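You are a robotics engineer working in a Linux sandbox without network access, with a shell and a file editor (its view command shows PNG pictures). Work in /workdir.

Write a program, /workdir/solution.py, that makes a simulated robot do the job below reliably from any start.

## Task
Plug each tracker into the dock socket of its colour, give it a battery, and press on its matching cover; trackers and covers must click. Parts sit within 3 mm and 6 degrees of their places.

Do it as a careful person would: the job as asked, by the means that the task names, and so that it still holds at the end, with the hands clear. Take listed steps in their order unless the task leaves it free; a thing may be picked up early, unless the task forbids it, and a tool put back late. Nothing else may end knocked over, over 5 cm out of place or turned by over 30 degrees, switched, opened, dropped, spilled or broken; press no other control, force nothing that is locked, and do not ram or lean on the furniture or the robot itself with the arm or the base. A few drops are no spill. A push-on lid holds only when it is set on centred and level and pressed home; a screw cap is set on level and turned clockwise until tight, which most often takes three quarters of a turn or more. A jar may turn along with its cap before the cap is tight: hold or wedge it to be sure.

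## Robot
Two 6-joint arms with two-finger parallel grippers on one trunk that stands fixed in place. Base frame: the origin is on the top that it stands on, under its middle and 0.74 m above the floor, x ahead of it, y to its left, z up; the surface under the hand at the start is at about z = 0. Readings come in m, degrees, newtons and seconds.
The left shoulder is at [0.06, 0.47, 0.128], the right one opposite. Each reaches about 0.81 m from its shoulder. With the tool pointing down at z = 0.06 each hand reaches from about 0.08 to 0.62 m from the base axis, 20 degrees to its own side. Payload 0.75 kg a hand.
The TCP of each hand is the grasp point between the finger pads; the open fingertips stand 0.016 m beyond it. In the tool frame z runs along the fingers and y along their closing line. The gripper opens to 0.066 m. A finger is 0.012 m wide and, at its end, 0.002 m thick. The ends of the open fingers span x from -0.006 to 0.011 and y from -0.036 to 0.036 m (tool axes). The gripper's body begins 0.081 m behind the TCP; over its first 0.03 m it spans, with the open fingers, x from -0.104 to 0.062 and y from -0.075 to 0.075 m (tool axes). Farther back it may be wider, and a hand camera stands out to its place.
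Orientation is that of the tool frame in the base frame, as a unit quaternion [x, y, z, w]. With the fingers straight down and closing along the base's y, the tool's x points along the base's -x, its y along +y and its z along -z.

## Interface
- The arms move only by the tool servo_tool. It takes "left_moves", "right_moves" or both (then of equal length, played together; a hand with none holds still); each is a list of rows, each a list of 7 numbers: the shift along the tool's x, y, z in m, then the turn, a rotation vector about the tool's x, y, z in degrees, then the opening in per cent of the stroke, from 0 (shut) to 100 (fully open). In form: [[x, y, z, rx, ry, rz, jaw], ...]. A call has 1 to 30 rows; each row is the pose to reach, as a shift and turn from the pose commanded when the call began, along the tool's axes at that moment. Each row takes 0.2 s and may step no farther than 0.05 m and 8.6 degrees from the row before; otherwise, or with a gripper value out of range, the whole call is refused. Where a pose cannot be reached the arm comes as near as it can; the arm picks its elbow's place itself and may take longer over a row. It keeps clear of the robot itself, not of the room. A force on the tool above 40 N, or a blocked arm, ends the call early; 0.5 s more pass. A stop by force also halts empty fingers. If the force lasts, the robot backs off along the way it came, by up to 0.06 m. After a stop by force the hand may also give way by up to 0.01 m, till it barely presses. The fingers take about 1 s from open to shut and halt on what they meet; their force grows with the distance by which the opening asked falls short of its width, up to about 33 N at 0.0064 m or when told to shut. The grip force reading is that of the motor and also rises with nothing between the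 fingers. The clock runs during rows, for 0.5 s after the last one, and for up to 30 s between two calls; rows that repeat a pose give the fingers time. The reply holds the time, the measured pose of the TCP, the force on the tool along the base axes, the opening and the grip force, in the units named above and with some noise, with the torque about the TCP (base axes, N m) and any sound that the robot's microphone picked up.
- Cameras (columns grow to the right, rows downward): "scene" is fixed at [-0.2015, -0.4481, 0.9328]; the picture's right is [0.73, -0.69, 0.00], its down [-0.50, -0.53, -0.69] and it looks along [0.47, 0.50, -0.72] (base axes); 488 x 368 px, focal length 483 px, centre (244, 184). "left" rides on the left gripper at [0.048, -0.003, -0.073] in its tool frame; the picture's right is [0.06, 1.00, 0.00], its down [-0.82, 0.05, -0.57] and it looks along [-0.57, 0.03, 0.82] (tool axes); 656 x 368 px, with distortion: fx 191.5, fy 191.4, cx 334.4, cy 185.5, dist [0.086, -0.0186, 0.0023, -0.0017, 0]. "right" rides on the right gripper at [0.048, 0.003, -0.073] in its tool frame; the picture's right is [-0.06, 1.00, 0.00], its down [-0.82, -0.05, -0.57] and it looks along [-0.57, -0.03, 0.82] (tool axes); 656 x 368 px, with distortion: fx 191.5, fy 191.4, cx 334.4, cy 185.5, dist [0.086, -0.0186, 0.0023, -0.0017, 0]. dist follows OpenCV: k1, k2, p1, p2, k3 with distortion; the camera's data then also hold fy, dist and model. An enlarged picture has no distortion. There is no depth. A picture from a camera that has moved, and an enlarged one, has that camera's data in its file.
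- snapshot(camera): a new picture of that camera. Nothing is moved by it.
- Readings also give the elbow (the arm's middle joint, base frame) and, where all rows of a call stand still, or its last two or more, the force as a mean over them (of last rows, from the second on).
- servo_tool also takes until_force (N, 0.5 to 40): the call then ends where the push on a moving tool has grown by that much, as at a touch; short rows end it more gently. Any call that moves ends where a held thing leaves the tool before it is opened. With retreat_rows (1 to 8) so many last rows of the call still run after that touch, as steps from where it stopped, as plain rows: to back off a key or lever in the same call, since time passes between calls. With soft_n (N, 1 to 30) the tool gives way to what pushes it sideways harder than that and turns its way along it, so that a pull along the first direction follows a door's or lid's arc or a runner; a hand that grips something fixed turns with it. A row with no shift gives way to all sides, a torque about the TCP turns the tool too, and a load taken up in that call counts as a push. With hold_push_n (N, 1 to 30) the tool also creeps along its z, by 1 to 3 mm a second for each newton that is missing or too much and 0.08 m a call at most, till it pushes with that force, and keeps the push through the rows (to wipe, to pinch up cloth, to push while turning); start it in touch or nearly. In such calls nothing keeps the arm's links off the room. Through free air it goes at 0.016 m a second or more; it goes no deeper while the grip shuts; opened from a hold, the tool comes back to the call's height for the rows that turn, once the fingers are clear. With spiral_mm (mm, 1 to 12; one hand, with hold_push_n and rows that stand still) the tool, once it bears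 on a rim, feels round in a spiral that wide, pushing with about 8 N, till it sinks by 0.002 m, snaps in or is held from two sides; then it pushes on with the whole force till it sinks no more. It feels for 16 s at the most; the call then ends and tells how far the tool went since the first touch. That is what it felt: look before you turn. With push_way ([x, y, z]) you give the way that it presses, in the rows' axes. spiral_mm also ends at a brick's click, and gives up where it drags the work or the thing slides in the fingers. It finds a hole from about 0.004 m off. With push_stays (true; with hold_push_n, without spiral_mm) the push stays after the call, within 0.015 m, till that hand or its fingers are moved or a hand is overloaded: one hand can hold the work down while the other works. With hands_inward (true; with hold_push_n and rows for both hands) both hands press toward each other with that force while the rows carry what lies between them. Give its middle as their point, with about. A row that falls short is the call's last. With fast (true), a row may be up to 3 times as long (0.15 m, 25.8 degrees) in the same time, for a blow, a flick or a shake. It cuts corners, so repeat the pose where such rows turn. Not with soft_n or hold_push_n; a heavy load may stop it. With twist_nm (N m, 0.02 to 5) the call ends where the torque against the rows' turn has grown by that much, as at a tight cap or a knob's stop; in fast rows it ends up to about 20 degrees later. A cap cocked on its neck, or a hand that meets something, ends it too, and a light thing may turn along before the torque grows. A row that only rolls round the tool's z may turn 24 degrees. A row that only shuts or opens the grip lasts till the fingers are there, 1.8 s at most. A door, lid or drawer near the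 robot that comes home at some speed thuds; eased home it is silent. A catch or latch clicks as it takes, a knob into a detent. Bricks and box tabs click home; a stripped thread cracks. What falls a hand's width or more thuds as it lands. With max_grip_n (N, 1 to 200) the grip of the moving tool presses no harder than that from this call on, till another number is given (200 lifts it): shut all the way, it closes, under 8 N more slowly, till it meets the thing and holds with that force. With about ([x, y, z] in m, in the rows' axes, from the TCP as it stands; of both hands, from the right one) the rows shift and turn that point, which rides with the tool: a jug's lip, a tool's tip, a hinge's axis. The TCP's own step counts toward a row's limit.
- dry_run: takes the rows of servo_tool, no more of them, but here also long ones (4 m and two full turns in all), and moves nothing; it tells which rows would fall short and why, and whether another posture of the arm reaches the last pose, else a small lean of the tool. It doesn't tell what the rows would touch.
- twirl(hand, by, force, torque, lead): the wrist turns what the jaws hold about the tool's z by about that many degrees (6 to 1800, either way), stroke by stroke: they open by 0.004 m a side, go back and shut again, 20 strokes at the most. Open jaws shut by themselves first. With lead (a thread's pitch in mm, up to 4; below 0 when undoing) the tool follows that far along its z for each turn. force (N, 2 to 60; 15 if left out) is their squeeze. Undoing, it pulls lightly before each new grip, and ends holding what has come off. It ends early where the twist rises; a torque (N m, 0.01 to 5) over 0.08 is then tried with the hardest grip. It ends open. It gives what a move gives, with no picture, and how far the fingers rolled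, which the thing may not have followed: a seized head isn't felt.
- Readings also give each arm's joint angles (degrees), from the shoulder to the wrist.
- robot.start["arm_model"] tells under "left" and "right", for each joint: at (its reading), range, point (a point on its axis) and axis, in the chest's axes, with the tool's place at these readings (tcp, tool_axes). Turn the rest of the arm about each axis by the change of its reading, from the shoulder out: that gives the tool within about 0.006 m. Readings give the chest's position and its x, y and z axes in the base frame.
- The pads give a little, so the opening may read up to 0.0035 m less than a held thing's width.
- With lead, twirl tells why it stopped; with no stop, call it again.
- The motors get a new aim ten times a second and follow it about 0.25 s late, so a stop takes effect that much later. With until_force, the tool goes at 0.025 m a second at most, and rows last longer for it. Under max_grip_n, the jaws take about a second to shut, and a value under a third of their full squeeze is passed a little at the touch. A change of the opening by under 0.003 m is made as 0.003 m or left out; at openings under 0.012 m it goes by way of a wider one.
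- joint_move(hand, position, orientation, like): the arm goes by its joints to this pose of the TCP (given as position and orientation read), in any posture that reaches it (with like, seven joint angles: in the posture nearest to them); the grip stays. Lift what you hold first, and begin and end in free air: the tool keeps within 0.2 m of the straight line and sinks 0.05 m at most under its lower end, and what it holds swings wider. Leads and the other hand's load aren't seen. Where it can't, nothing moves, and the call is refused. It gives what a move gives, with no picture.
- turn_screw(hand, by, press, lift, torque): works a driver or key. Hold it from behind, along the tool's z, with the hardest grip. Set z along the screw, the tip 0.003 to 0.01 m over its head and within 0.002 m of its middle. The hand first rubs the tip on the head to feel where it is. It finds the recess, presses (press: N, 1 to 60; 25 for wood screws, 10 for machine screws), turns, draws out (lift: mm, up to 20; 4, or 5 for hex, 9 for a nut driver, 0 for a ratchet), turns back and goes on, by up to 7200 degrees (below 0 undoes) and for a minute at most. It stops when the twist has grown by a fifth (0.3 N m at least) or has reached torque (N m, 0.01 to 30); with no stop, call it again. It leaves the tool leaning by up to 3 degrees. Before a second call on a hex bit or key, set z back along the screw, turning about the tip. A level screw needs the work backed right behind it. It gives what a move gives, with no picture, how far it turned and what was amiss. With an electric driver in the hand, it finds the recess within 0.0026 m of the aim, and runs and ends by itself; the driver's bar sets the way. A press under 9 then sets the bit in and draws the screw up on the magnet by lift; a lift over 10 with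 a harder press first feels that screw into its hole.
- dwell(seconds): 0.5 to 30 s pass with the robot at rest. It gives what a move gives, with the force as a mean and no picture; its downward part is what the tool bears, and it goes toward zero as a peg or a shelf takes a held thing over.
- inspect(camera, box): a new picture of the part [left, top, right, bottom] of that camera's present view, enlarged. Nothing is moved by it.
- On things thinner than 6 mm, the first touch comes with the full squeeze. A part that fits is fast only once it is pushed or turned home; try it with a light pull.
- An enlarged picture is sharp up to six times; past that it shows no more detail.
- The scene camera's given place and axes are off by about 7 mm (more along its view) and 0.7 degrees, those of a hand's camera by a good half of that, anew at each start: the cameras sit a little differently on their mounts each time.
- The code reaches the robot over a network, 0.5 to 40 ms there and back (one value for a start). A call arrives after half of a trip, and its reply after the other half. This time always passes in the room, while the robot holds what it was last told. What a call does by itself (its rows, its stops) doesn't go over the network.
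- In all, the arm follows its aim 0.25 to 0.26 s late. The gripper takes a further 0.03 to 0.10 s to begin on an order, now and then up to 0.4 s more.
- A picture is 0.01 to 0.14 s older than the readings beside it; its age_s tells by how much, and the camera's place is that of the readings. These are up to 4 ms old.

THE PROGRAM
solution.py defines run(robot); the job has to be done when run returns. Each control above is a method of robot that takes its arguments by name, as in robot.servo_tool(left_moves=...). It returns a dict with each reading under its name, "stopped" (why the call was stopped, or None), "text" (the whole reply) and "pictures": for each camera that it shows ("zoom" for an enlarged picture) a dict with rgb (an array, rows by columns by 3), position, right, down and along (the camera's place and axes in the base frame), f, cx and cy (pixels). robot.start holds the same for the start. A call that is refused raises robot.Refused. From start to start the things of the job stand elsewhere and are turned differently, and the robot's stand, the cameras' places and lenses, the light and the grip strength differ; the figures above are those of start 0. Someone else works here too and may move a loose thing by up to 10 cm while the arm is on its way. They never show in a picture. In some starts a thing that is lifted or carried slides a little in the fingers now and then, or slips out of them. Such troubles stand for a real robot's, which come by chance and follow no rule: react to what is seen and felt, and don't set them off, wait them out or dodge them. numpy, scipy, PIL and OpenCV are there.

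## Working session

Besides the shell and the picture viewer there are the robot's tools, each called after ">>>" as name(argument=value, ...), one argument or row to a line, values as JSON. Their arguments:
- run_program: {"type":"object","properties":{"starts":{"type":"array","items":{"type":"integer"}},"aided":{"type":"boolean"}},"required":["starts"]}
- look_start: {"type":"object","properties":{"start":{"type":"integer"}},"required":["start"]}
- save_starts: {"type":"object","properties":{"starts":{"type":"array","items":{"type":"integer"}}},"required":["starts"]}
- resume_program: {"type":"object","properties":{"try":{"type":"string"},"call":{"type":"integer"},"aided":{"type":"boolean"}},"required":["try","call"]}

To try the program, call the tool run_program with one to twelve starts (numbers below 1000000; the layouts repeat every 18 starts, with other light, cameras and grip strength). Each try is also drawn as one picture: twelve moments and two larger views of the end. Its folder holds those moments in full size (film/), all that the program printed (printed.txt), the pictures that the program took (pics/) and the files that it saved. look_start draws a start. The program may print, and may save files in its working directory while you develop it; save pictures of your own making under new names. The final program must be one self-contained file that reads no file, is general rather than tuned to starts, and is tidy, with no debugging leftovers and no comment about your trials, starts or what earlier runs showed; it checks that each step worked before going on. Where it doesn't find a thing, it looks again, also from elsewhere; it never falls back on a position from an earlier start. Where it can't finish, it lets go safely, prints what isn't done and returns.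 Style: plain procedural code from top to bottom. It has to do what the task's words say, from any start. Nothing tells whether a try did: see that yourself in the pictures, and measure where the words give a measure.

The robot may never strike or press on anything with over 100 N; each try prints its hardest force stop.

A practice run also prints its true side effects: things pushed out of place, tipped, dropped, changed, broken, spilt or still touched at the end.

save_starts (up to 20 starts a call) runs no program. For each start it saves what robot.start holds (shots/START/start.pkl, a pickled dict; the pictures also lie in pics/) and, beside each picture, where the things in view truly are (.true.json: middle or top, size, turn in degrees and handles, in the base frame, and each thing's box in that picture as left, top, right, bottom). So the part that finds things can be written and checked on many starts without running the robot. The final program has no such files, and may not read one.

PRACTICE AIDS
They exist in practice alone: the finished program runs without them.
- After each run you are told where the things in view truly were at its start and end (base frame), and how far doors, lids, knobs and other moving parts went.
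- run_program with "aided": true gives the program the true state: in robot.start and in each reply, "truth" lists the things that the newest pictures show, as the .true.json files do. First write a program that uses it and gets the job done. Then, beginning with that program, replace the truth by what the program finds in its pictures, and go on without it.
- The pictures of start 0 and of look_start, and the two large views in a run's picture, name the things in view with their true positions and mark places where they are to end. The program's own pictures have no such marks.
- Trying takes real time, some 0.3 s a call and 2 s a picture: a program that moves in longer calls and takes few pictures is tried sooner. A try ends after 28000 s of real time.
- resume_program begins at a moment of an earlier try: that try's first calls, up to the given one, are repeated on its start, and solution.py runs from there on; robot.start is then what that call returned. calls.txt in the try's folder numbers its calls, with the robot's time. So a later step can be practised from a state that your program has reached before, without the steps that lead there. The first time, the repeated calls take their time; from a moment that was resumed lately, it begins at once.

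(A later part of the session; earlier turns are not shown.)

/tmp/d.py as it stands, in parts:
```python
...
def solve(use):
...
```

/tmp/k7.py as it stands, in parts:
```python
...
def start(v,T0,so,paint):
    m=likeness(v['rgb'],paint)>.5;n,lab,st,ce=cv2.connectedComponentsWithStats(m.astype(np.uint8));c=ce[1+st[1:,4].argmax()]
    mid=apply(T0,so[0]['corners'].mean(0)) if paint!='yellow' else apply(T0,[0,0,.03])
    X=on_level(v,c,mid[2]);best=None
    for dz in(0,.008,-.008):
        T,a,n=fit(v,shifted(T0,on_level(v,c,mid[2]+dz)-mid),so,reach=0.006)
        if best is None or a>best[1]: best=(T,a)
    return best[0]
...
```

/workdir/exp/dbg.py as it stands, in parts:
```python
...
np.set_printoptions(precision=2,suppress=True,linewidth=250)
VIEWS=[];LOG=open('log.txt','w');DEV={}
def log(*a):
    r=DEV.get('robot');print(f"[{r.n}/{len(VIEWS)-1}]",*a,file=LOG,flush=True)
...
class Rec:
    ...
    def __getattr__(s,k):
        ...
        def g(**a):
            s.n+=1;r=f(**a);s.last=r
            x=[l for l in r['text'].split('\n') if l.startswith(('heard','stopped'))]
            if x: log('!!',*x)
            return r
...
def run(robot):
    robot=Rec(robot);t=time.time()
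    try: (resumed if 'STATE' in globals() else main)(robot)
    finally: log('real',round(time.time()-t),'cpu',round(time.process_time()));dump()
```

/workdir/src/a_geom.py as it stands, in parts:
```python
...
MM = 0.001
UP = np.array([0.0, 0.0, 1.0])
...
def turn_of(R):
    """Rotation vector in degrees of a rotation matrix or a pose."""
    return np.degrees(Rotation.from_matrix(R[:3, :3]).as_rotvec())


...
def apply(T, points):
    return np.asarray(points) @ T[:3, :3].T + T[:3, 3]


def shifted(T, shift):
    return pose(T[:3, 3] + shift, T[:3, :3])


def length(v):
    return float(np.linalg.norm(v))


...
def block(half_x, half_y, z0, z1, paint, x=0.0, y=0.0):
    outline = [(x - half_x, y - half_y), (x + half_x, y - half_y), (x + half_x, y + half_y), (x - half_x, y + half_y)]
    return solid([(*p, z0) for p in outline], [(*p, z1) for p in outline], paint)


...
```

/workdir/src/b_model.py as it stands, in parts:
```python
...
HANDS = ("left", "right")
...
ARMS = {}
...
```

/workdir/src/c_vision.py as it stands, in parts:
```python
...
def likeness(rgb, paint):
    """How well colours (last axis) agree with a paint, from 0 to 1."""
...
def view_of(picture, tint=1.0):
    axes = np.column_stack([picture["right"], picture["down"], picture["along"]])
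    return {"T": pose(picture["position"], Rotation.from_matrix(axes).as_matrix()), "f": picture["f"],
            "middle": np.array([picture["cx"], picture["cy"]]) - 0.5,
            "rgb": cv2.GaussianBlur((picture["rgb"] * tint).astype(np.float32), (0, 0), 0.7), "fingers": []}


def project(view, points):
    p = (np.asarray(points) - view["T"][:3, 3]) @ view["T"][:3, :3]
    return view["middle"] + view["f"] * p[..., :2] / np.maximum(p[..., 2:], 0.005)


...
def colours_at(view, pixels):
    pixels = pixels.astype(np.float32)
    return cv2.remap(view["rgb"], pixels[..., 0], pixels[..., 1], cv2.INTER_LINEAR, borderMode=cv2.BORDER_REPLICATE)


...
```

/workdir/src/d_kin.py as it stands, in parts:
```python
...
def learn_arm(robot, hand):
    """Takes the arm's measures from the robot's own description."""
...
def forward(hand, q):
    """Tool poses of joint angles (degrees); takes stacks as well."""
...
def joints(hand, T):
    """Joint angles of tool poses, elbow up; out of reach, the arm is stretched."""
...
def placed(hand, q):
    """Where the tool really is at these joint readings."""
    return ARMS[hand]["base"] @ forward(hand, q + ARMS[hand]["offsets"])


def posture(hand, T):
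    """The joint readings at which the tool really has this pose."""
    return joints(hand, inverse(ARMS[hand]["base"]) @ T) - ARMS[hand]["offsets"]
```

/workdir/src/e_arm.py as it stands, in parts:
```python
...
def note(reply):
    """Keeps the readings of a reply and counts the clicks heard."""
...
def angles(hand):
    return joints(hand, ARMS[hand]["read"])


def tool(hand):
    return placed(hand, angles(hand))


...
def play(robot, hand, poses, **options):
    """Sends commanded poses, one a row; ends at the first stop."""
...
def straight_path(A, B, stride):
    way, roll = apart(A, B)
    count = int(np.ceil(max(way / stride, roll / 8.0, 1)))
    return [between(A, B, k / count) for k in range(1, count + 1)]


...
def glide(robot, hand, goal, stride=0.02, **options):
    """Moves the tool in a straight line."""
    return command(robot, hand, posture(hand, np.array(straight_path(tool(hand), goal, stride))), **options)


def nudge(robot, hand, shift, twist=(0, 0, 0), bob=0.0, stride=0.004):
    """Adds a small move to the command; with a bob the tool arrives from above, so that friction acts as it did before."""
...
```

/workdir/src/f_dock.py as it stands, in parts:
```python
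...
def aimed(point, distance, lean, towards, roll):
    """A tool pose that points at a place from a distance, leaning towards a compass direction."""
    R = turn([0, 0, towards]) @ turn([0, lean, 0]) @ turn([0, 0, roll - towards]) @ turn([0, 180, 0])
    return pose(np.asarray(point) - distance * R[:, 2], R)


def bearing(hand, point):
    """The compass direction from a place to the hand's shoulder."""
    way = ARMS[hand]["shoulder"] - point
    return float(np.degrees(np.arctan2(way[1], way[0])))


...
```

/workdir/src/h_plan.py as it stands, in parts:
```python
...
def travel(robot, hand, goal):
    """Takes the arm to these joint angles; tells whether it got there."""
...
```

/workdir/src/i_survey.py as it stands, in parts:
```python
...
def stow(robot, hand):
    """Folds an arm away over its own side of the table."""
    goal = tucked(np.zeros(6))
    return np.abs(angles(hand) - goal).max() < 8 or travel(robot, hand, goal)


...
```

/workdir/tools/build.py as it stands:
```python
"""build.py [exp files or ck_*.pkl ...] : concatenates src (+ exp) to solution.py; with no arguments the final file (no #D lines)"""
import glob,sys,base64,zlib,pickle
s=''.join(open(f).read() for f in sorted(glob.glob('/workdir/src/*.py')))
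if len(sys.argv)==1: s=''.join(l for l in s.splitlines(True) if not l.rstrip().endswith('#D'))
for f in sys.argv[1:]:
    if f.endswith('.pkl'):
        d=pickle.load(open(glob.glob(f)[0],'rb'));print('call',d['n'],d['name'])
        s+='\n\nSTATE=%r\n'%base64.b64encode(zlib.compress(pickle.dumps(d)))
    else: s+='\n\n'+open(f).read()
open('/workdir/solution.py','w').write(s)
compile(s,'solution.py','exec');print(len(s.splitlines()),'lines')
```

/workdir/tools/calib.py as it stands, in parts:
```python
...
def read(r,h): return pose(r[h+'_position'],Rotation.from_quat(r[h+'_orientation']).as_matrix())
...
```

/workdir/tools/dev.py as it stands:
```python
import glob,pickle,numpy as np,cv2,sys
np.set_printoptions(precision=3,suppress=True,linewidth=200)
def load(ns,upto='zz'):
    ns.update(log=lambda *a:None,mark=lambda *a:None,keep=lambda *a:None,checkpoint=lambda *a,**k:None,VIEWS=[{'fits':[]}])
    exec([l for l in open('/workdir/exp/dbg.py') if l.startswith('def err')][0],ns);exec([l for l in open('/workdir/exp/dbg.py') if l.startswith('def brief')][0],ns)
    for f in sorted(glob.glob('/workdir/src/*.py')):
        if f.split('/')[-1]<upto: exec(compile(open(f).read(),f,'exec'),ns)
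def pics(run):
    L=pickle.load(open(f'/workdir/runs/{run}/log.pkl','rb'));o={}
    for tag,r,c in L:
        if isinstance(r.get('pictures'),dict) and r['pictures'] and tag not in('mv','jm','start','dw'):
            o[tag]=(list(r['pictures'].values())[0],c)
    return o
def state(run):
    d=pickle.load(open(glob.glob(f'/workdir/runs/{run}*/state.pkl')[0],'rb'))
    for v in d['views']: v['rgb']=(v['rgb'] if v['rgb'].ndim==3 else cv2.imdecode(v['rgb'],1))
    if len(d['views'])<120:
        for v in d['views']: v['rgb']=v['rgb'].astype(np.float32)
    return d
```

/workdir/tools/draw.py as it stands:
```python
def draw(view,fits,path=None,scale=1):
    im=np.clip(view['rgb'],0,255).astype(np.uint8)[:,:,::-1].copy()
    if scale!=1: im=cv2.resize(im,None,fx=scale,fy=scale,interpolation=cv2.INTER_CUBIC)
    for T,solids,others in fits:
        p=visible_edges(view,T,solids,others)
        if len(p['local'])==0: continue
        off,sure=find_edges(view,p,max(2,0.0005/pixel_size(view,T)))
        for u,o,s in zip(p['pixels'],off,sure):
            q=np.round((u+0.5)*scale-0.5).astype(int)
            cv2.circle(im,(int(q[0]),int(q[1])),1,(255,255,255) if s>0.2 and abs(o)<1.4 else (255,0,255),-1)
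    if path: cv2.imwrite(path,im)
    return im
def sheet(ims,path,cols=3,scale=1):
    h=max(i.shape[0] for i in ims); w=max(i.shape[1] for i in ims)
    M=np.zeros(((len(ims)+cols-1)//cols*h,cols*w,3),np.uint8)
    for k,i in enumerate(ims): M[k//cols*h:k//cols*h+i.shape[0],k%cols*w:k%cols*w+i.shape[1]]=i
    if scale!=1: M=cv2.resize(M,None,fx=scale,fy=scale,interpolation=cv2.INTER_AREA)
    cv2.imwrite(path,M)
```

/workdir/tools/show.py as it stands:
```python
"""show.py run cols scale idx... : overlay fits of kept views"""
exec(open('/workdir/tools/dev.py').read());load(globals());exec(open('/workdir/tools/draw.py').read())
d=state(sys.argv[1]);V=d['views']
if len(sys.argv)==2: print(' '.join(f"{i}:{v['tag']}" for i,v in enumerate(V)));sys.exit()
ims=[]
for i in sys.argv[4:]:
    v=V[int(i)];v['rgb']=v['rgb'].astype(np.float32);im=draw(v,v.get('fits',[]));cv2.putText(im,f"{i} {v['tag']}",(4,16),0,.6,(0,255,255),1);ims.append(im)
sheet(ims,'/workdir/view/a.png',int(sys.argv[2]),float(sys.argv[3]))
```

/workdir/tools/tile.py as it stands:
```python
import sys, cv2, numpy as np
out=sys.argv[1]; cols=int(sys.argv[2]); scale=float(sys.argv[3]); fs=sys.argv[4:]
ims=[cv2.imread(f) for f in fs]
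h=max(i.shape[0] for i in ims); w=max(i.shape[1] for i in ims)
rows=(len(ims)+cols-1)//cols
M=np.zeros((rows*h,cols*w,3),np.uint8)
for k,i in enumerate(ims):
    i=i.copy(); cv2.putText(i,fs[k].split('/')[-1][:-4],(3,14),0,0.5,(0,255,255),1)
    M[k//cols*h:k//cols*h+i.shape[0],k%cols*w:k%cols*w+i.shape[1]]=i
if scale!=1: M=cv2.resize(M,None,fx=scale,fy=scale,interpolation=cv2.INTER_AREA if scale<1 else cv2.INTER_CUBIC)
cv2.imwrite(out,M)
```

View /workdir/view/a.png

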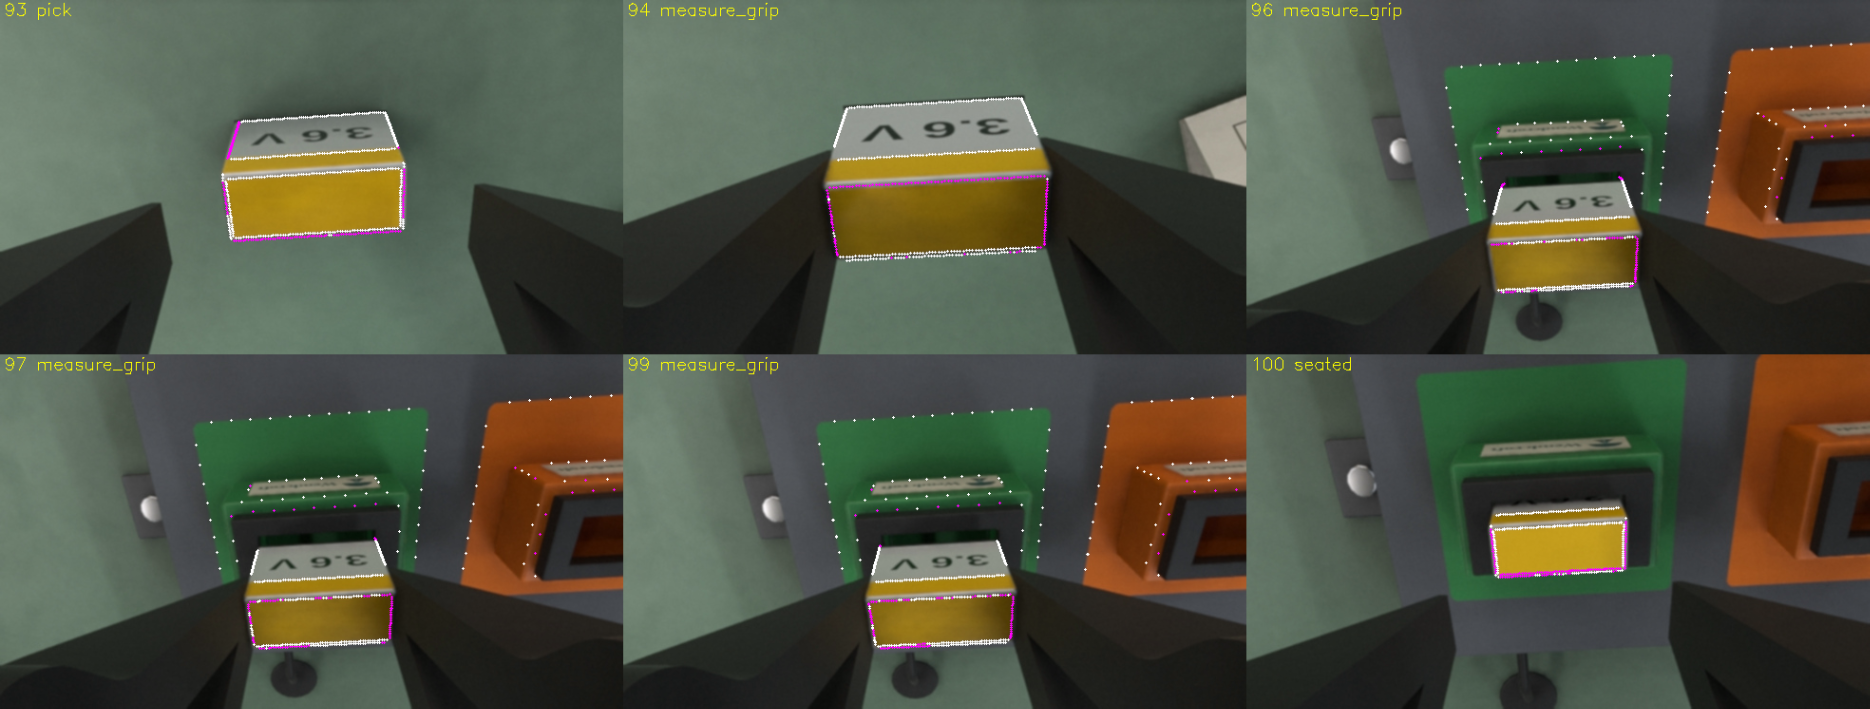

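```bash
cd /workdir && python3 - <<'E'
s=open('exp/dbg.py').read()
s=s.replace("""            s.n+=1;r=f(**a);s.last=r
""","""            s.n+=1;r=f(**a);s.last=r
            if time.time()-T0>DEV.get('limit',2700): log('DEV LIMIT');raise SystemExit('dev limit')
""").replace("VIEWS=[];","T0=time.time();VIEWS=[];").replace("robot=Rec(robot);t=time.time()","global T0\n    robot=Rec(robot);t=T0=time.time()")
s=s.replace("if x: log('!!',*x)","if x: log('!!',*[l[:70] for l in x])")
open('exp/dbg.py','w').write(s)
E
cat > exp/e7.py <<'E'
RESET=np.array([0.6,-2.9,-1.0,0.8,1.1,0.7])
def jac(hand,q,spot):
    T=placed(hand,q+np.vstack([np.zeros(6),np.eye(6)*0.1]))
    return np.array([np.concatenate([(apply(t,spot)-apply(T[0],spot))/MM,turn_of(t[:3,:3]@T[0,:3,:3].T)]) for t in T[1:]]).T/0.1
def stepA(robot,hand,miss,twist,spot):
    arm=ARMS[hand];J=jac(hand,angles(hand),spot)
    q=joints(hand,arm['aim'])+np.linalg.solve(J,np.concatenate([miss/MM,twist]))
    goal=forward(hand,q);top=shifted(goal,UP*0.009);back=forward(hand,joints(hand,top)+RESET)
    return play(robot,hand,straight_path(arm['aim'],back,0.045)+[back]+straight_path(back,top,0.02)+straight_path(top,goal,0.0031)+[goal])
def solveB(J,miss,twist):
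    W=np.array([10,10,10,1,1,1.]);c=[0,2,3,4,5];d=np.zeros(6)
    d[c]=np.linalg.lstsq(J[:,c]*W[:,None],np.concatenate([miss/MM,twist])*W,rcond=None)[0];return d
def stepB(robot,hand,miss,twist,spot):
    arm=ARMS[hand];J=jac(hand,angles(hand),spot)
    q=joints(hand,arm['aim'])+solveB(J,miss,twist);up=solveB(J,UP*0.003,np.zeros(3))
    back=q+3*up+RESET*[1,0,1,1,1,1]
    return play(robot,hand,list(forward(hand,np.array([back,back,q+3*up,q+2*up,q+up,q,q]))))
def main(robot):
    for hand in HANDS: ARMS[hand]=learn_arm(robot,hand)
    note(robot.start);rng=np.random.default_rng(0);spot=np.array([0.003,0,0.035])
    hand='left';stow(robot,'right')
    for p,lean,roll in (((0.25,0.14,0.13),0,180),((0.335,0.05,0.13),0,180),((0.335,-0.035,0.13),10,180),((0.28,0.4,0.12),0,30),((0.35,0.2,0.12),-40,60)):
        goal=aimed(p,0,lean,bearing(hand,np.array(p)),roll)
        log('POSE',p,lean,posture(hand,goal).round())
        for name,step in (('A',stepA),('B',stepB)):
            travel(robot,hand,posture(hand,shifted(goal,UP*0.05)));glide(robot,hand,shifted(goal,UP*0.008),0.01)
            g=goal;out=[]
            for k in range(9):
                here=tool(hand);miss=apply(g,spot)-apply(here,spot);tw=turn_of(g[:3,:3]@here[:3,:3].T)
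                out.append(f"{(miss*1000).round(1)}{length(tw):.1f}")
                if k>=4:
                    g=shifted(goal,rng.uniform(-1,1,3)*[1,1,0]*MM);miss=apply(g,spot)-apply(here,spot)
                if k<8: step(robot,hand,miss,tw*(k<2),spot)
            log(name,*out);out=[];p0=apply(tool(hand),spot)
            for k in range(4):
                if name=='A': nudge(robot,hand,-UP*0.003)
                else:
                    q=joints(hand,ARMS[hand]['aim'])+solveB(jac(hand,angles(hand),spot),-UP*0.003,np.zeros(3));play(robot,hand,[forward(hand,q)]*2)
                out.append(((apply(tool(hand),spot)-p0)*1000).round(1))
            note(robot.dwell(seconds=5));out.append(((apply(tool(hand),spot)-p0)*1000).round(1))
            log('   down',*out,'lag',(angles(hand)-joints(hand,ARMS[hand]['aim'])).round(2))
E
python3 tools/build.py exp/dbg.py exp/e7.py
```

```text
1617 lines
```

>>> run_program(
  starts=[0,5],
  aided=true,
)

```text
start 0: the program ran to its end; ended at 298 s after 153 calls; force stops 0; side effects: none; picture: runs/020_start0/film.png
truly, at the start (base frame, m): backup battery middle [0.123, -0.024, 0.016], turned 138.0 degrees; backup battery middle [0.249, 0.08, 0.016], turned -56.0 degrees; backup battery middle [0.483, -0.245, 0.016], turned -105.0 degrees; blue tracker middle [0.205, 0.171, 0.014], turned -24.0 degrees; blue tracker cover middle [0.332, 0.531, 0.013], turned 31.0 degrees; orange tracker middle [0.425, 0.485, 0.014], turned 156.0 degrees; orange tracker cover middle [0.556, 0.308, 0.013], turned 81.0 degrees; green tracker middle [0.186, 0.358, 0.014], turned -170.0 degrees; green tracker cover middle [0.283, 0.465, 0.013], turned 12.0 degrees; battery holder middle [0.335, -0.25, 0.01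], turned -90.0 degrees; tracker holder middle [0.335, 0.285, 0.011], turned -90.0 degrees
truly, at the end (base frame, m): backup battery middle [0.123, -0.024, 0.016], turned 138.0 degrees; backup battery middle [0.249, 0.08, 0.016], turned -56.0 degrees; backup battery middle [0.483, -0.245, 0.016], turned -105.0 degrees; blue tracker middle [0.205, 0.171, 0.014], turned -24.0 degrees; blue tracker cover middle [0.332, 0.531, 0.013], turned 31.0 degrees; orange tracker middle [0.425, 0.485, 0.014], turned 156.0 degrees; green tracker middle [0.186, 0.358, 0.014], turned -170.0 degrees; green tracker cover middle [0.283, 0.465, 0.013], turned 12.0 degrees; tracker holder middle [0.335, 0.285, 0.011], turned -90.0 degrees; leaflet middle [0.599, 0.029, 0.133], turned -86.0 degrees; battery holder middle [0.335, -0.25, 0.01], turned -90.0 degrees

start 5: the program ran to its end; ended at 298 s after 153 calls; force stops 0; side effects: none; picture: runs/020_start5/film.png
truly, at the start (base frame, m): backup battery middle [0.137, -0.335, 0.016], turned 111.0 degrees; backup battery middle [0.318, -0.187, 0.016], turned 129.0 degrees; backup battery middle [0.281, -0.143, 0.016], turned 152.0 degrees; blue tracker middle [0.392, 0.401, 0.014], turned 80.0 degrees; blue tracker cover middle [0.281, 0.36, 0.013], turned 24.0 degrees; orange tracker middle [0.433, 0.1, 0.014], turned 32.0 degrees; orange tracker cover middle [0.483, 0.206, 0.013], turned -126.0 degrees; green tracker middle [0.438, -0.033, 0.014], turned -165.0 degrees; green tracker cover middle [0.149, 0.01, 0.013], turned 6.0 degrees; tracker holder middle [0.335, 0.235, 0.011], turned -90.0 degrees; battery holder middle [0.335, -0.3, 0.01], turned -90.0 degrees; leaflet middle [0.63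, 0.042, 0.133], turned -89.0 degrees
truly, at the end (base frame, m): backup battery middle [0.137, -0.335, 0.016], turned 111.0 degrees; backup battery middle [0.318, -0.187, 0.016], turned 129.0 degrees; backup battery middle [0.281, -0.143, 0.016], turned 152.0 degrees; blue tracker middle [0.392, 0.401, 0.014], turned 80.0 degrees; blue tracker cover middle [0.281, 0.36, 0.013], turned 24.0 degrees; orange tracker middle [0.433, 0.1, 0.014], turned 32.0 degrees; orange tracker cover middle [0.483, 0.206, 0.013], turned -126.0 degrees; green tracker middle [0.438, -0.033, 0.014], turned -165.0 degrees; green tracker cover middle [0.149, 0.01, 0.013], turned 6.0 degrees; tracker holder middle [0.335, 0.235, 0.011], turned -90.0 degrees; battery holder middle [0.335, -0.3, 0.01], turned -90.0 degrees; leaflet middle [0.63, 0.042, 0.133], turned -89.0 degrees
```

```bash
cd /workdir; cat runs/020_start0/log.txt runs/020_start5/log.txt | sed 's/  */ /g; s/\[ /[/g; s/ \]/]/g'
```

```text
[1/-1] POSE (0.25, 0.14, 0.13) 0 [60. 7. 101. 0. 73. -120.]
[12/-1] A [-2.7 -0.7 -10.]1.0 [0.7 1.2 -1.4]0.4 [-1.4 -0.3 0.8]0.5 [0.4 0.6 0.1]0.4 [0.9 0.1 0.4]0.4 [-0. 0.2 0.6]0.5 [-0.2 0.6 0.2]0.5 [0.4 -1.2 -1.2]0.5 [-0.7 0.5 -0.1]0.2
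[17/-1] down [0.3 -0.1 -3.3] [-0.1 0.4 -6.4] [0.2 0.2 -9.8] [0.3 0.3 -12.4] [0.1 1.2 -13.9] lag [0.13 0.13 -0.41 -0.61 0.49 0.34]
[27/-1] B [-0.1 1.2 -9.2]0.3 [0. 0.3 0.8]0.3 [-0.1 -0.3 1.9]0.1 [0.5 -0.7 -0.9]0.3 [-0.4 0.3 0.1]0.2 [-0.5 0.3 -0.1]0.2 [-0. -0.4 0.3]0.1 [0.4 -0.2 0.4]0.3 [0.6 -0.3 0.3]0.2
[32/-1] down [0.6 0.3 -3.2] [0.5 -0.2 -6.1] [0.5 -0.2 -7.6] [0.6 -0.7 -11.7] [0.4 0.2 -13.2] lag [0.25 0.29 -0.16 -0.72 0.25 0.55]
[32/-1] POSE (0.335, 0.05, 0.13) 0 [57. 30. 65. 0. 85. -123.]
[42/-1] A [-0.3 2. -14.2]0.5 [-0. -0.6 -14.4]2.3 [0.1 -0.1 -0.5]0.3 [-0.1 -0.4 -0.6]0.4 [-0.2 0.3 1.1]0.4 [-0.9 -0.8 -0.5]0.3 [0.6 0.8 0.5]0.3 [0.5 -0.7 0.2]0.3 [0.3 0.5 -0.5]0.3
[47/-1] down [-0. 0.1 -3.3] [0.3 -0.4 -5.7] [0.3 -0. -8.9] [0.8 0.3 -12.8] [0.2 0.7 -14.6] lag [0.31 0.16 -0.17 -0.67 0.13 0.56]
[57/-1] B [-0.2 -1.1 -8.7]0.3 [0.3 1.3 -0.1]0.8 [0.4 0.7 -0.1]0.7 [0. -0.7 0.2]0.6 [-0.1 0.4 -2.5]0.7 [0. -0.5 1.4]0.8 [0.8 0.5 -0.3]0.5 [-0.5 -0.4 0.7]0.7 [0.6 0.4 -1.9]0.8
[62/-1] down [-0. 0.3 -2.3] [0.5 -0.7 -3.] [0.6 -0.2 -6.] [1.5 0.9 -10.3] [1.4 1.4 -10.6] lag [0.33 1.71 -0.79 -0.86 0.8 0.27]
[62/-1] POSE (0.335, -0.035, 0.13) 10 [61. 41. 48. 0. 82. -119.]
[72/-1] A [-1.6 -0.1 -0.6]0.9 [-0.5 0.2 -22.8]2.4 [-0.4 0.4 -2.6]0.5 [0.9 -0.8 3.7]0.1 [-0.2 -0.4 -2.5]0.5 [-1.2 -0.8 -0.6]0.3 [1.1 0.6 0.9]0.2 [-0.8 -0.1 -2.1]0.3 [0.8 0.5 1.6]0.2
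[77/-1] down [0.4 -0.4 -1.7] [0.6 -0.1 -5.] [0.1 0.8 -10.3] [0.3 0.7 -12.2] [0.6 1.2 -13.9] lag [0.28 0.55 -0.44 -0.72 0.46 0.22]
[87/-1] B [0. 0.2 -3.6]0.2 [1.1 0.5 -2.1]0.2 [-0.9 -0.3 -2.4]0.2 [0.5 -0. 2.3]0.2 [-0.7 1. -5.8]0.5 [1.4 -0.4 1.9]0.3 [-0.1 -1.5 0.8]0.1 [0.3 1.2 -0.5]0.4 [-0.3 -0.4 1.]0.1
[92/-1] down [-0.1 -0.1 -3.4] [0.3 -0.1 -5.] [0.5 0. -7.9] [0.5 -0.1 -10.5] [1.2 0.7 -10.3] lag [0.2 1.88 -0.02 -0.61 0.02 0.14]
[92/-1] POSE (0.28, 0.4, 0.12) 0 [18. -20. 132. -0. 68. 48.]
[103/-1] A [-0.4 -1. -11.7]1.1 [0.2 -0.3 0.8]0.3 [-0.5 -0.7 0.5]0.4 [-0. 1. -0.2]0.2 [-0.3 -0.8 0.5]0.4 [0.4 0.2 -0.4]0.4 [0.7 0.3 0.3]0.4 [-0.2 -0.2 -0.2]0.4 [-0.3 0.7 -0.]0.4
[108/-1] down [0.2 1.1 -3.] [0.1 1.2 -6.6] [-0.3 1.1 -9.6] [0.7 0.7 -12.9] [-0.3 0.8 -13.9] lag [0.29 -0.53 -0.02 -0.04 -0.08 0.23]
[118/-1] B [-0.6 0.3 -7.7]0.5 [0.3 0.4 0.1]0.7 [0.2 -0.2 -0.1]0.6 [0.6 -0.8 0.9]0.6 [-0.3 -0.2 0.1]0.7 [0.1 0.5 -0.5]0.6 [-0. 0.6 0.8]0.4 [-0.4 -0.2 -0.4]0.5 [-0.2 0.3 -0.7]0.6
[123/-1] down [-0.1 0.3 -3.7] [-1.1 1. -7.8] [0.2 0.7 -8.4] [-0.4 1. -12.8] [-1.1 1.5 -13.4] lag [0.28 -0.37 -0.06 -0.36 0.12 0.4]
[123/-1] POSE (0.35, 0.2, 0.12) -40 [43. 38. 63. 0. 119. 103.]
[133/-1] A [0.8 -1.1 0.]0.3 [1.6 2.5 0.1]0.5 [-0.2 -0.6 -0.8]0.4 [0.1 -0.9 0.4]0.4 [-0.2 0.4 -0.1]0.5 [0.3 0.3 -0.4]0.3 [-0.1 0.1 0.]0.5 [0.5 0.7 -0.3]0.5 [-0.5 -0.7 -0.5]0.4
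[138/-1] down [0.1 -0.2 -3.4] [0.1 -0. -6.1] [0.2 -0.1 -9.3] [-0.3 0.5 -13.] [-0.7 1.1 -14.3] lag [-0.01 -1.23 1.62 -0.42 -1.51 -0.24]
[148/-1] B [0.4 -0.7 -0.3]0.4 [2.4 2.2 -0.8]0.4 [-0.4 -0.5 0.4]0.4 [-0.3 0. -0.5]0.3 [0.4 0.8 1.1]0.3 [0.7 -0.5 1.2]0.2 [0.2 -0.1 0.7]0.4 [-0.4 -0.2 0.3]0.3 [-0.9 0.1 -0.9]0.0
[153/-1] down [-0.7 1. -4.] [-0.6 0.7 -7.7] [-0.6 0.6 -9.5] [-0. 0.5 -11.5] [-0.6 1.6 -15.1] lag [-0.14 -0.84 2.63 -0.28 -2.72 -0.5]
[153/-1] real 188 cpu 2
[1/-1] POSE (0.25, 0.14, 0.13) 0 [60. 7. 101. 0. 73. -120.]
[12/-1] A [-1. 1.6 -15.6]1.3 [0.6 0.8 0.2]0.4 [1.2 0.1 -0.8]0.3 [-1.2 -0.4 0.4]0.2 [0.7 0.5 -0.5]0.3 [-0.7 -0.1 0.5]0.3 [0.6 0.8 -0.3]0.3 [0.6 -0.6 -0.6]0.4 [-0.3 -0.4 0.4]0.3
[17/-1] down [0.6 -0.4 -3.7] [0.7 -0.2 -6.2] [0.2 0.3 -9.5] [0.9 -0.4 -12.6] [0.8 0.5 -14.1] lag [0.17 -0.57 -0.24 -0.3 0.09 0.21]
[27/-1] B [-1. 1.2 -10.1]0.7 [0.8 -0.3 1.1]0.8 [-0.4 -0.2 -1.6]0.7 [0.7 -0.1 0.7]0.7 [0.2 -0.9 1.7]0.7 [-0.7 0.6 -1.]0.6 [0.3 -0.6 0.3]0.6 [-0.1 0.9 -0.9]0.7 [-0.4 0.2 -0.9]0.8
[32/-1] down [0.4 0.8 -5.2] [0.4 0.5 -7.6] [0.3 0.7 -9.6] [0.5 1.3 -14.5] [0.1 2.4 -15.7] lag [0.06 -0.35 -0.06 -0.41 0.16 -0.09]
[32/-1] POSE (0.335, 0.05, 0.13) 0 [57. 30. 65. 0. 85. -123.]
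[42/-1] A [-0.9 -1.2 -9.4]0.3 [2.3 2.6 0.4]0.4 [-0.1 -1.4 0.]0.4 [-0.5 0.5 -0.]0.2 [0.5 -0.2 1.2]0.4 [-1.3 -1.2 -0.7]0.3 [2.1 0.2 0.1]0.4 [-0.7 0.9 -0.6]0.4 [0.7 -0.4 -0.3]0.4
[47/-1] down [0.5 -0.8 -3.2] [0.8 -0.9 -6.6] [0.1 -0. -9.8] [0.8 -0.7 -12.1] [0.4 -0.1 -14.1] lag [0.12 -0.48 -0.28 0.07 0.3 0.27]
[57/-1] B [-1.3 -0.7 -11.8]0.5 [2.6 0.7 1.3]0.5 [-0.3 -0.3 -2.5]0.6 [0.6 0. 1.]0.7 [-1.2 0.6 -1.5]1.0 [0.3 -0.2 -0.]1.0 [0.2 -0.7 -0.4]0.6 [-0.9 0.1 -0.9]0.8 [-0.2 1.2 0.3]1.4
[62/-1] down [-0.3 0.4 -3.5] [-0.5 0.7 -6.1] [-0.2 0.3 -8.1] [-0.6 0.9 -11.2] [-0.8 1.2 -11.8] lag [0.09 0.44 -0.25 -0.12 0.34 0.05]
[62/-1] POSE (0.335, -0.035, 0.13) 10 [61. 41. 48. 0. 82. -119.]
[72/-1] A [0.3 -0.9 -1.1]0.9 [1.4 2.6 -23.3]2.8 [-0.2 -1.1 -1.4]0.2 [0.7 -0.8 2.1]0.4 [0. 1.4 -1.9]0.2 [-0.7 -0.8 4.2]0.4 [-0.6 0. -2.7]0.3 [1.6 -0. -1.1]0.2 [-0. -0.5 -0.2]0.2
[77/-1] down [0.1 0. -2.8] [0.4 -0.4 -6.1] [-0.2 0.8 -12.] [0.2 0.3 -13.3] [0.1 1. -16.] lag [0.07 -0.57 0.53 0.05 -0.12 -0.1]
[87/-1] B [-1.3 -1. -4.5]0.3 [1.7 1.3 -4.5]0.4 [1.1 0.4 2.7]0.1 [-0.7 -0.8 -1.6]0.2 [0.1 -0.1 1.2]0.2 [-0.6 1.1 -6.7]0.6 [-0. 0.1 2.]0.4 [0.5 -0.3 -2.]0.2 [-0.2 -0.3 2.2]0.2
[92/-1] down [0.3 0.3 -3.4] [0.3 0.5 -7.] [0.2 0.8 -10.7] [0.2 0.9 -13.2] [0.1 1.2 -12.5] lag [0.12 0.9 0.48 -0.13 -0.21 -0.17]
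[92/-1] POSE (0.28, 0.4, 0.12) 0 [18. -20. 132. -0. 68. 48.]
[103/-1] A [-1.9 0.3 -9.4]1.0 [1.9 0.7 0.2]0.2 [-1.1 -0.3 -0.]0.2 [0.8 0.3 -0.6]0.2 [-1. 0.1 -0.4]0.3 [1. 0.2 1.1]0.1 [-0.7 -0.7 -0.8]0.4 [-0.3 -0.2 0.7]0.2 [1.9 -0.4 -0.3]0.3
[108/-1] down [1. -0.3 -3.5] [1.6 -0.6 -5.3] [1.4 -0.1 -8.2] [1.6 -0.2 -11.4] [0.5 0.1 -12.6] lag [-0.61 -0.81 -0.02 0.88 0.17 -1.02]
[118/-1] B [-0.1 0.4 -9.5]0.4 [0.9 1.7 1.7]0.7 [-1.1 -0.1 -1.4]0.6 [1.5 0.1 1.8]0.3 [-0.9 0.3 -0.8]0.7 [-0.1 -0.6 0.9]0.7 [1.1 0.3 -0.1]0.3 [-0.4 -0.3 0.]0.5 [0.2 0.5 -0.5]0.7
[123/-1] down [-0.9 0.6 -4.2] [-0.2 0.6 -6.3] [-0.6 1. -9.4] [0.5 0.3 -11.5] [-0.5 0.6 -12.7] lag [-0.33 -0.47 -0.06 0.61 0.02 -0.49]
[123/-1] POSE (0.35, 0.2, 0.12) -40 [43. 38. 63. -0. 119. 103.]
[133/-1] A [2.7 -0.7 0.4]0.3 [1.5 1. -0.2]0.3 [-0.9 0.8 -0.7]0.3 [0.4 0.3 -0.]0.3 [-0.1 -0.4 0.9]0.4 [-0.5 0.7 -0.1]0.3 [0.1 -0.9 -0.4]0.4 [-0.2 -0.5 0.1]0.3 [0.5 0.4 0.5]0.2
[138/-1] down [0.3 -0.3 -2.7] [0.4 -0.5 -5.2] [0.6 -0.8 -8.1] [0.5 -0.5 -12.6] [0.1 -0. -13.5] lag [-0.31 -1.65 1.73 0.03 -1.78 -1.18]
[148/-1] B [0.5 -1.4 -3.]0.3 [1. 0.6 0.4]0.2 [-0.4 1. 0.6]0.4 [-0.8 0.6 -0.1]0.3 [1.3 -1.6 2.]0.5 [-0.4 0.6 -2.]0.2 [0.4 0. 0.6]0.3 [-0.1 -0.1 2.]0.4 [-1.3 0. -2.2]0.4
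[153/-1] down [-0.3 0.1 -3.1] [-1.4 0.9 -9.1] [-1.2 0.8 -11.2] [-0.8 0.7 -13.6] [-1.4 1.2 -14.7] lag [-0.4 -1.41 1.87 0.06 -1.77 -1.33]
[153/-1] real 188 cpu 2
```

```bash
cd /workdir && sed -n '620,642p;684,697p' runs/019_start0/log.txt | cut -c1-130| sed 's/  */ /g'; grep -n "cover" runs/019_start5/log.txt | head; python3 tools/show.py 019_start0 3 0.8 200 201 202 212 213 214
```

```text
[745/199] settle [-0.5 1. -0.7] [ 0. -0. 0.]
[746/199] settle [ 0.7 -0.9 2.1] [ 0. -0. 0.]
[748/200] grip cov bl [337. 131. 68.] up(0, 0, 1) a0.80 r0.99 v0.89 m1871 ok [-0.1 0. 0. -0.1 -0.3 -0. ] 0.0489
[748/200] seat [-0.1 0.2 -0.4 -0.1 -0.1 -0. ] 0.91 95
[748/200] miss [ 0.9 -0.3 -0.4] 0.5
[748/200] settle [-0.1 0.1 -0.6] [0. 0. 0.]
[749/201] grip cov bl [337. 131. 68.] up(0, 0, 1) a0.82 r0.99 v0.89 m1885 ok [ 0. -0. -0. 0. -0. 0.] 0.0489
[749/201] seat [-0.2 0.3 -0.4 -0.1 -0.1 -0. ] 0.91 97
[749/201] miss [ 0.9 -0.5 -0.3] 0.5
[749/201] settle [-0.2 0.2 -0.6] [0. 0. 0.]
[750/201] lower 0.5 11.9 [ 3.3 -4.7 3.5] 3
[750/201] stands at [ 0.6 -0.6 9.5 -0.6 -0.1 -0.2]
[751/201] press [ 0.3 -0.2 -2. -0.1 -0.2 0. ] [ 3.8 -5.1 4.5] 3 None
[752/201] press [ 0.8 -0.4 -3.7 -0.3 -0.5 0. ] [ 3.6 -5.8 7.3] 3 None
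[753/201] press [ 0.7 -0.4 -3.7 -0.4 -0.5 0. ] [ 4.8 -5.4 15.1] 3 None
[754/201] press [ 1. -0.3 -4.2 -0.8 -0.9 0. ] [ 4.7 -6.4 18.5] 3 None
[755/201] press [ 1.3 -0.7 -4.2 -0.9 -1. 0.1] [ 1.9 -1.2 23. ] 3 None
[756/201] press [ 1.6 -0.8 -5.1 -1.2 -1.3 0.2] [ 1.8 -2.9 28.1] 3 None
[757/201] press [ 2.4 -1.4 -5.5 -1.6 -1.6 0.2] [ 1.8 -3.5 30.9] 3 None
[758/201] press [ 2.8 -1.5 -5.8 -1.8 -1.9 0.2] [ 0.5 -2.6 36.3] 3 None
[762/202] seated cov bl [341. 131. 62.] up(0, 0, 1) a0.78 r0.99 v1.00 m1324 ok [ 3.3 0.4 3.6 -0.3 3.2 0.4]
[762/202] PICK cover blue left [0.34 0.13] (0, 0, 1) w 0.049600000000000005 lean 3.0 cost 0.3 1
[764/203] recognise cov bl [341. 131. 63.] up(0, 0, 1) a0.77 r0.99 v1.00 m1503 ok [1021, 1224, 990, 987, 965, 811, 637, 1503] [
[798/213] settle [0. 1.5 3.4] [-0. -0. 0.]
[799/213] settle [ 1.5 -0.4 2. ] [-0. -0. 0.]
[800/213] settle [-0. 1.3 -2.1] [-0. -0. 0.]
[801/213] settle [ 1. -1. 1.] [-0. -0. 0.]
[802/213] settle [-0.6 0.8 -1.9] [-0. -0. 0.]
[804/213] lower 1.6 10.8 [ 6.5 -8.2 2.2] 3
[805/213] lower 1.1 9.6 [ 4.3 -7.3 6. ] 3
[806/213] lower -0.0 9.7 [ 7. -8.9 11.2] 3
[806/213] stands at [ 0.5 -0.6 5.8 -0.4 -0.3 -0.3]
[807/213] press [ 0. 0.1 0. -0.3 -0.1 0.1] [ 3.8 -7. 15.8] 3 None
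[808/213] press [ 0.9 0.2 -4.6 -0.4 -0.4 -0.1] [ 1.2 -3.6 9. ] 3 None
[809/213] !! heard: snap
[809/213] press [ 0.9 0. -6. -0.7 -0.5 -0.1] [ 3. -5.7 16.9] 4 None
[813/214] seated cov bl [338. 131. 59.] up(0, 0, 1) a0.78 r0.99 v1.00 m1294 ok [ 0.4 0.6 0.3 -0.5 -1.5 -0.4]
6304:[5131/889] PICK cover green right [0.15 0.01] (0, 0, 1) w 0.049600000000000005 lean 0.0 cost 0.2 1
```

View /workdir/view/a.png

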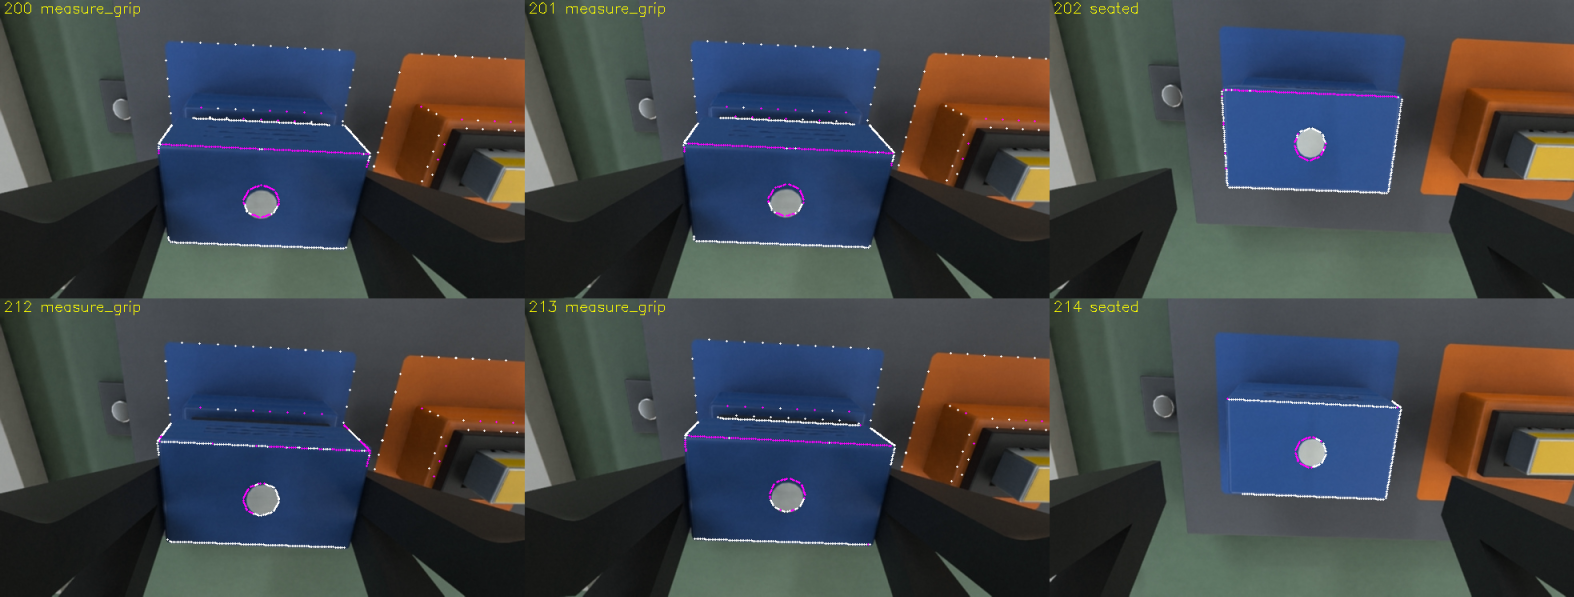

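```bash
cd /workdir && ls runs/019_start2/film | head -20; python3 tools/tile.py view/a.png 3 1.0 shots/2/pics/000_scene.png $(ls runs/019_start2/film/* | tail -2) 2>&1 | tail -1; grep -n "stopped" runs/019_start2/log.txt | head -3 | cut -c1-400
```

```text
00_0s.png
01_88s.png
02_203s.png
03_399s.png
04_762s.png
05_1057s.png
06_1308s.png
07_1794s.png
08_2453s.png
09_3018s.png
10_3523s.png
11_4012s.png
206:[261/85] !! stopped in row 3 (right hand): the force on the tool passed its limit at 40 N (the readings are from after the stop) (hand on the other arm); the commanded pose is now the measured one
364:[412/120] !! stopped in row 20 (left hand): the force on the tool passed its limit at 40 N (the readings are from after the stop) (hand on the other arm); the commanded pose is now the measured one
380:[425/128] !! stopped in row 8 (left hand): the force on the tool passed its limit at 40 N (the readings are from after the stop) (hand on the other arm); the commanded pose is now the measured one
```

View /workdir/runs/019_start2/film.png

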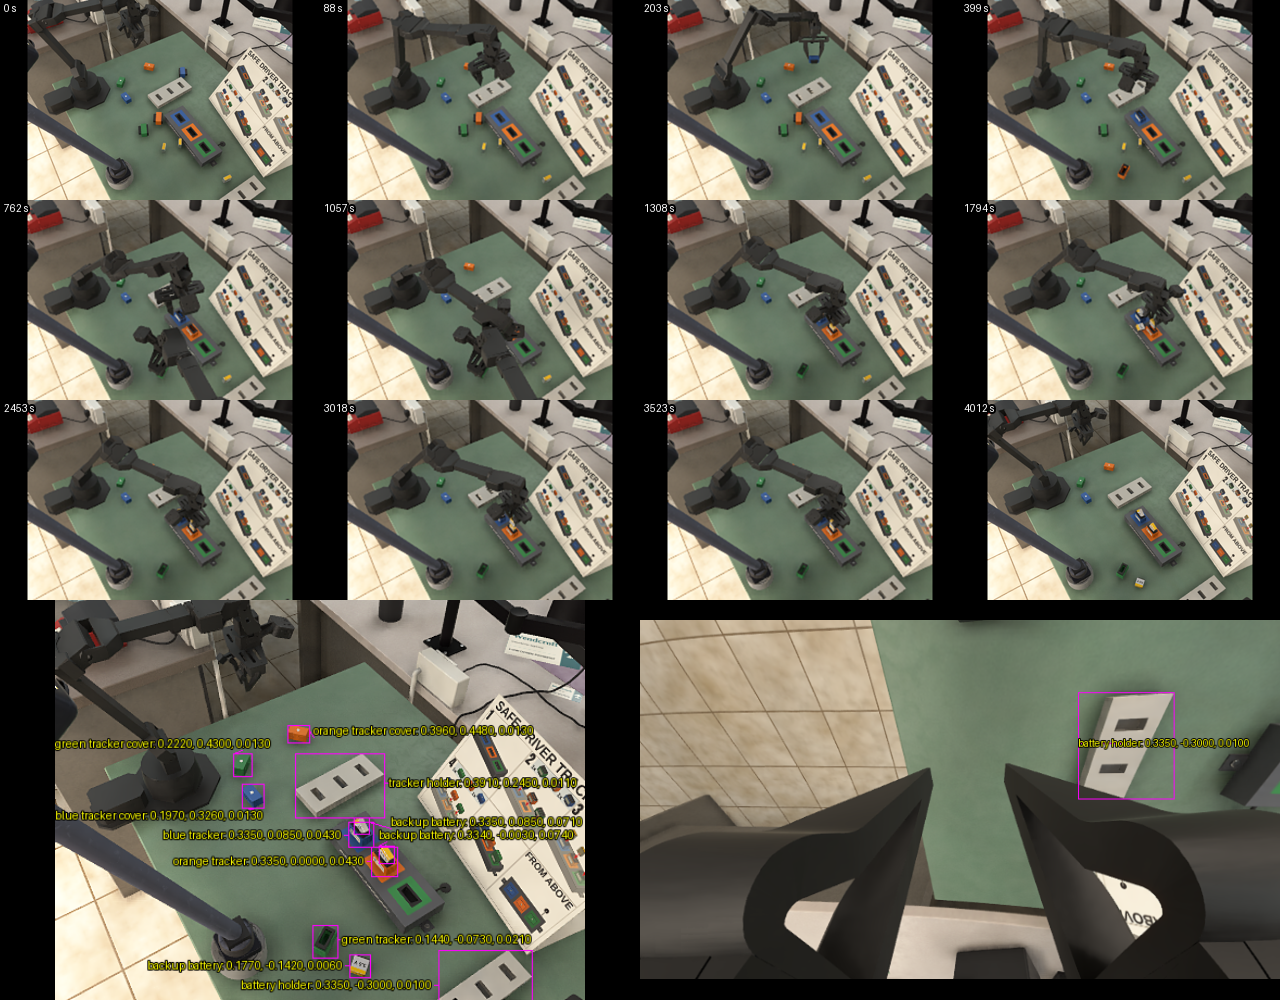

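```bash
cd /workdir && cat > /tmp/m.py <<'E'
exec(open('/workdir/tools/dev.py').read());load(globals())
ims=[]
for s in range(18):
    st=pickle.load(open(f'/workdir/shots/{s}/start.pkl','rb'));v=view_of(st['pictures']['scene']);im=st['pictures']['scene']['rgb'].copy()
    for lo,hi in (((-0.056,-0.056,0),(0.056,0.056,0.06)),((-0.2,-0.035,0),(0.025,0.035,0.6))):
        b=block((hi[0]-lo[0])*500,hi[1]*1000,0,hi[2]*1000,'x',(hi[0]+lo[0])*500)
        for e in b['edges']: cv2.line(im,*[tuple(int(x) for x in p) for p in project(v,e)],(255,255,0),1)
    ims.append(im[100:,:260])
a=np.vstack([np.hstack(ims[i:i+6]) for i in (0,6,12)])
d=state('019_start0');V=d['views'];ims=[]
for i in (193,194,195,196):
    v=V[i];v['rgb']=v['rgb'].astype(np.float32)
    if not v['fits']: continue
    T,solids,others=v['fits'][0]
    X,Y=np.meshgrid(np.arange(-26,26,0.1),np.arange(-16,16,0.1))
    im=colours_at(v,project(v,apply(T,np.stack([X,Y,np.full_like(X,24.8)],-1)*MM)))
    m=(likeness(im,'light')>0.5)&(np.hypot(X,Y)<9);print(i,v['tag'],X[m].mean().round(2),Y[m].mean().round(2),np.sqrt(m.sum()*0.01/np.pi).round(2))
    ims.append(im.clip(0,255).astype(np.uint8))
cv2.imwrite('/workdir/view/a.png',np.vstack([a,np.hstack(ims[:3])])[:,:,::-1])
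E
python3 /tmp/m.py
```

```text
193 confirm 0.17 -0.3 4.08
195 pick -0.03 -0.32 4.1
196 measure_grip 0.03 -0.37 4.13
```

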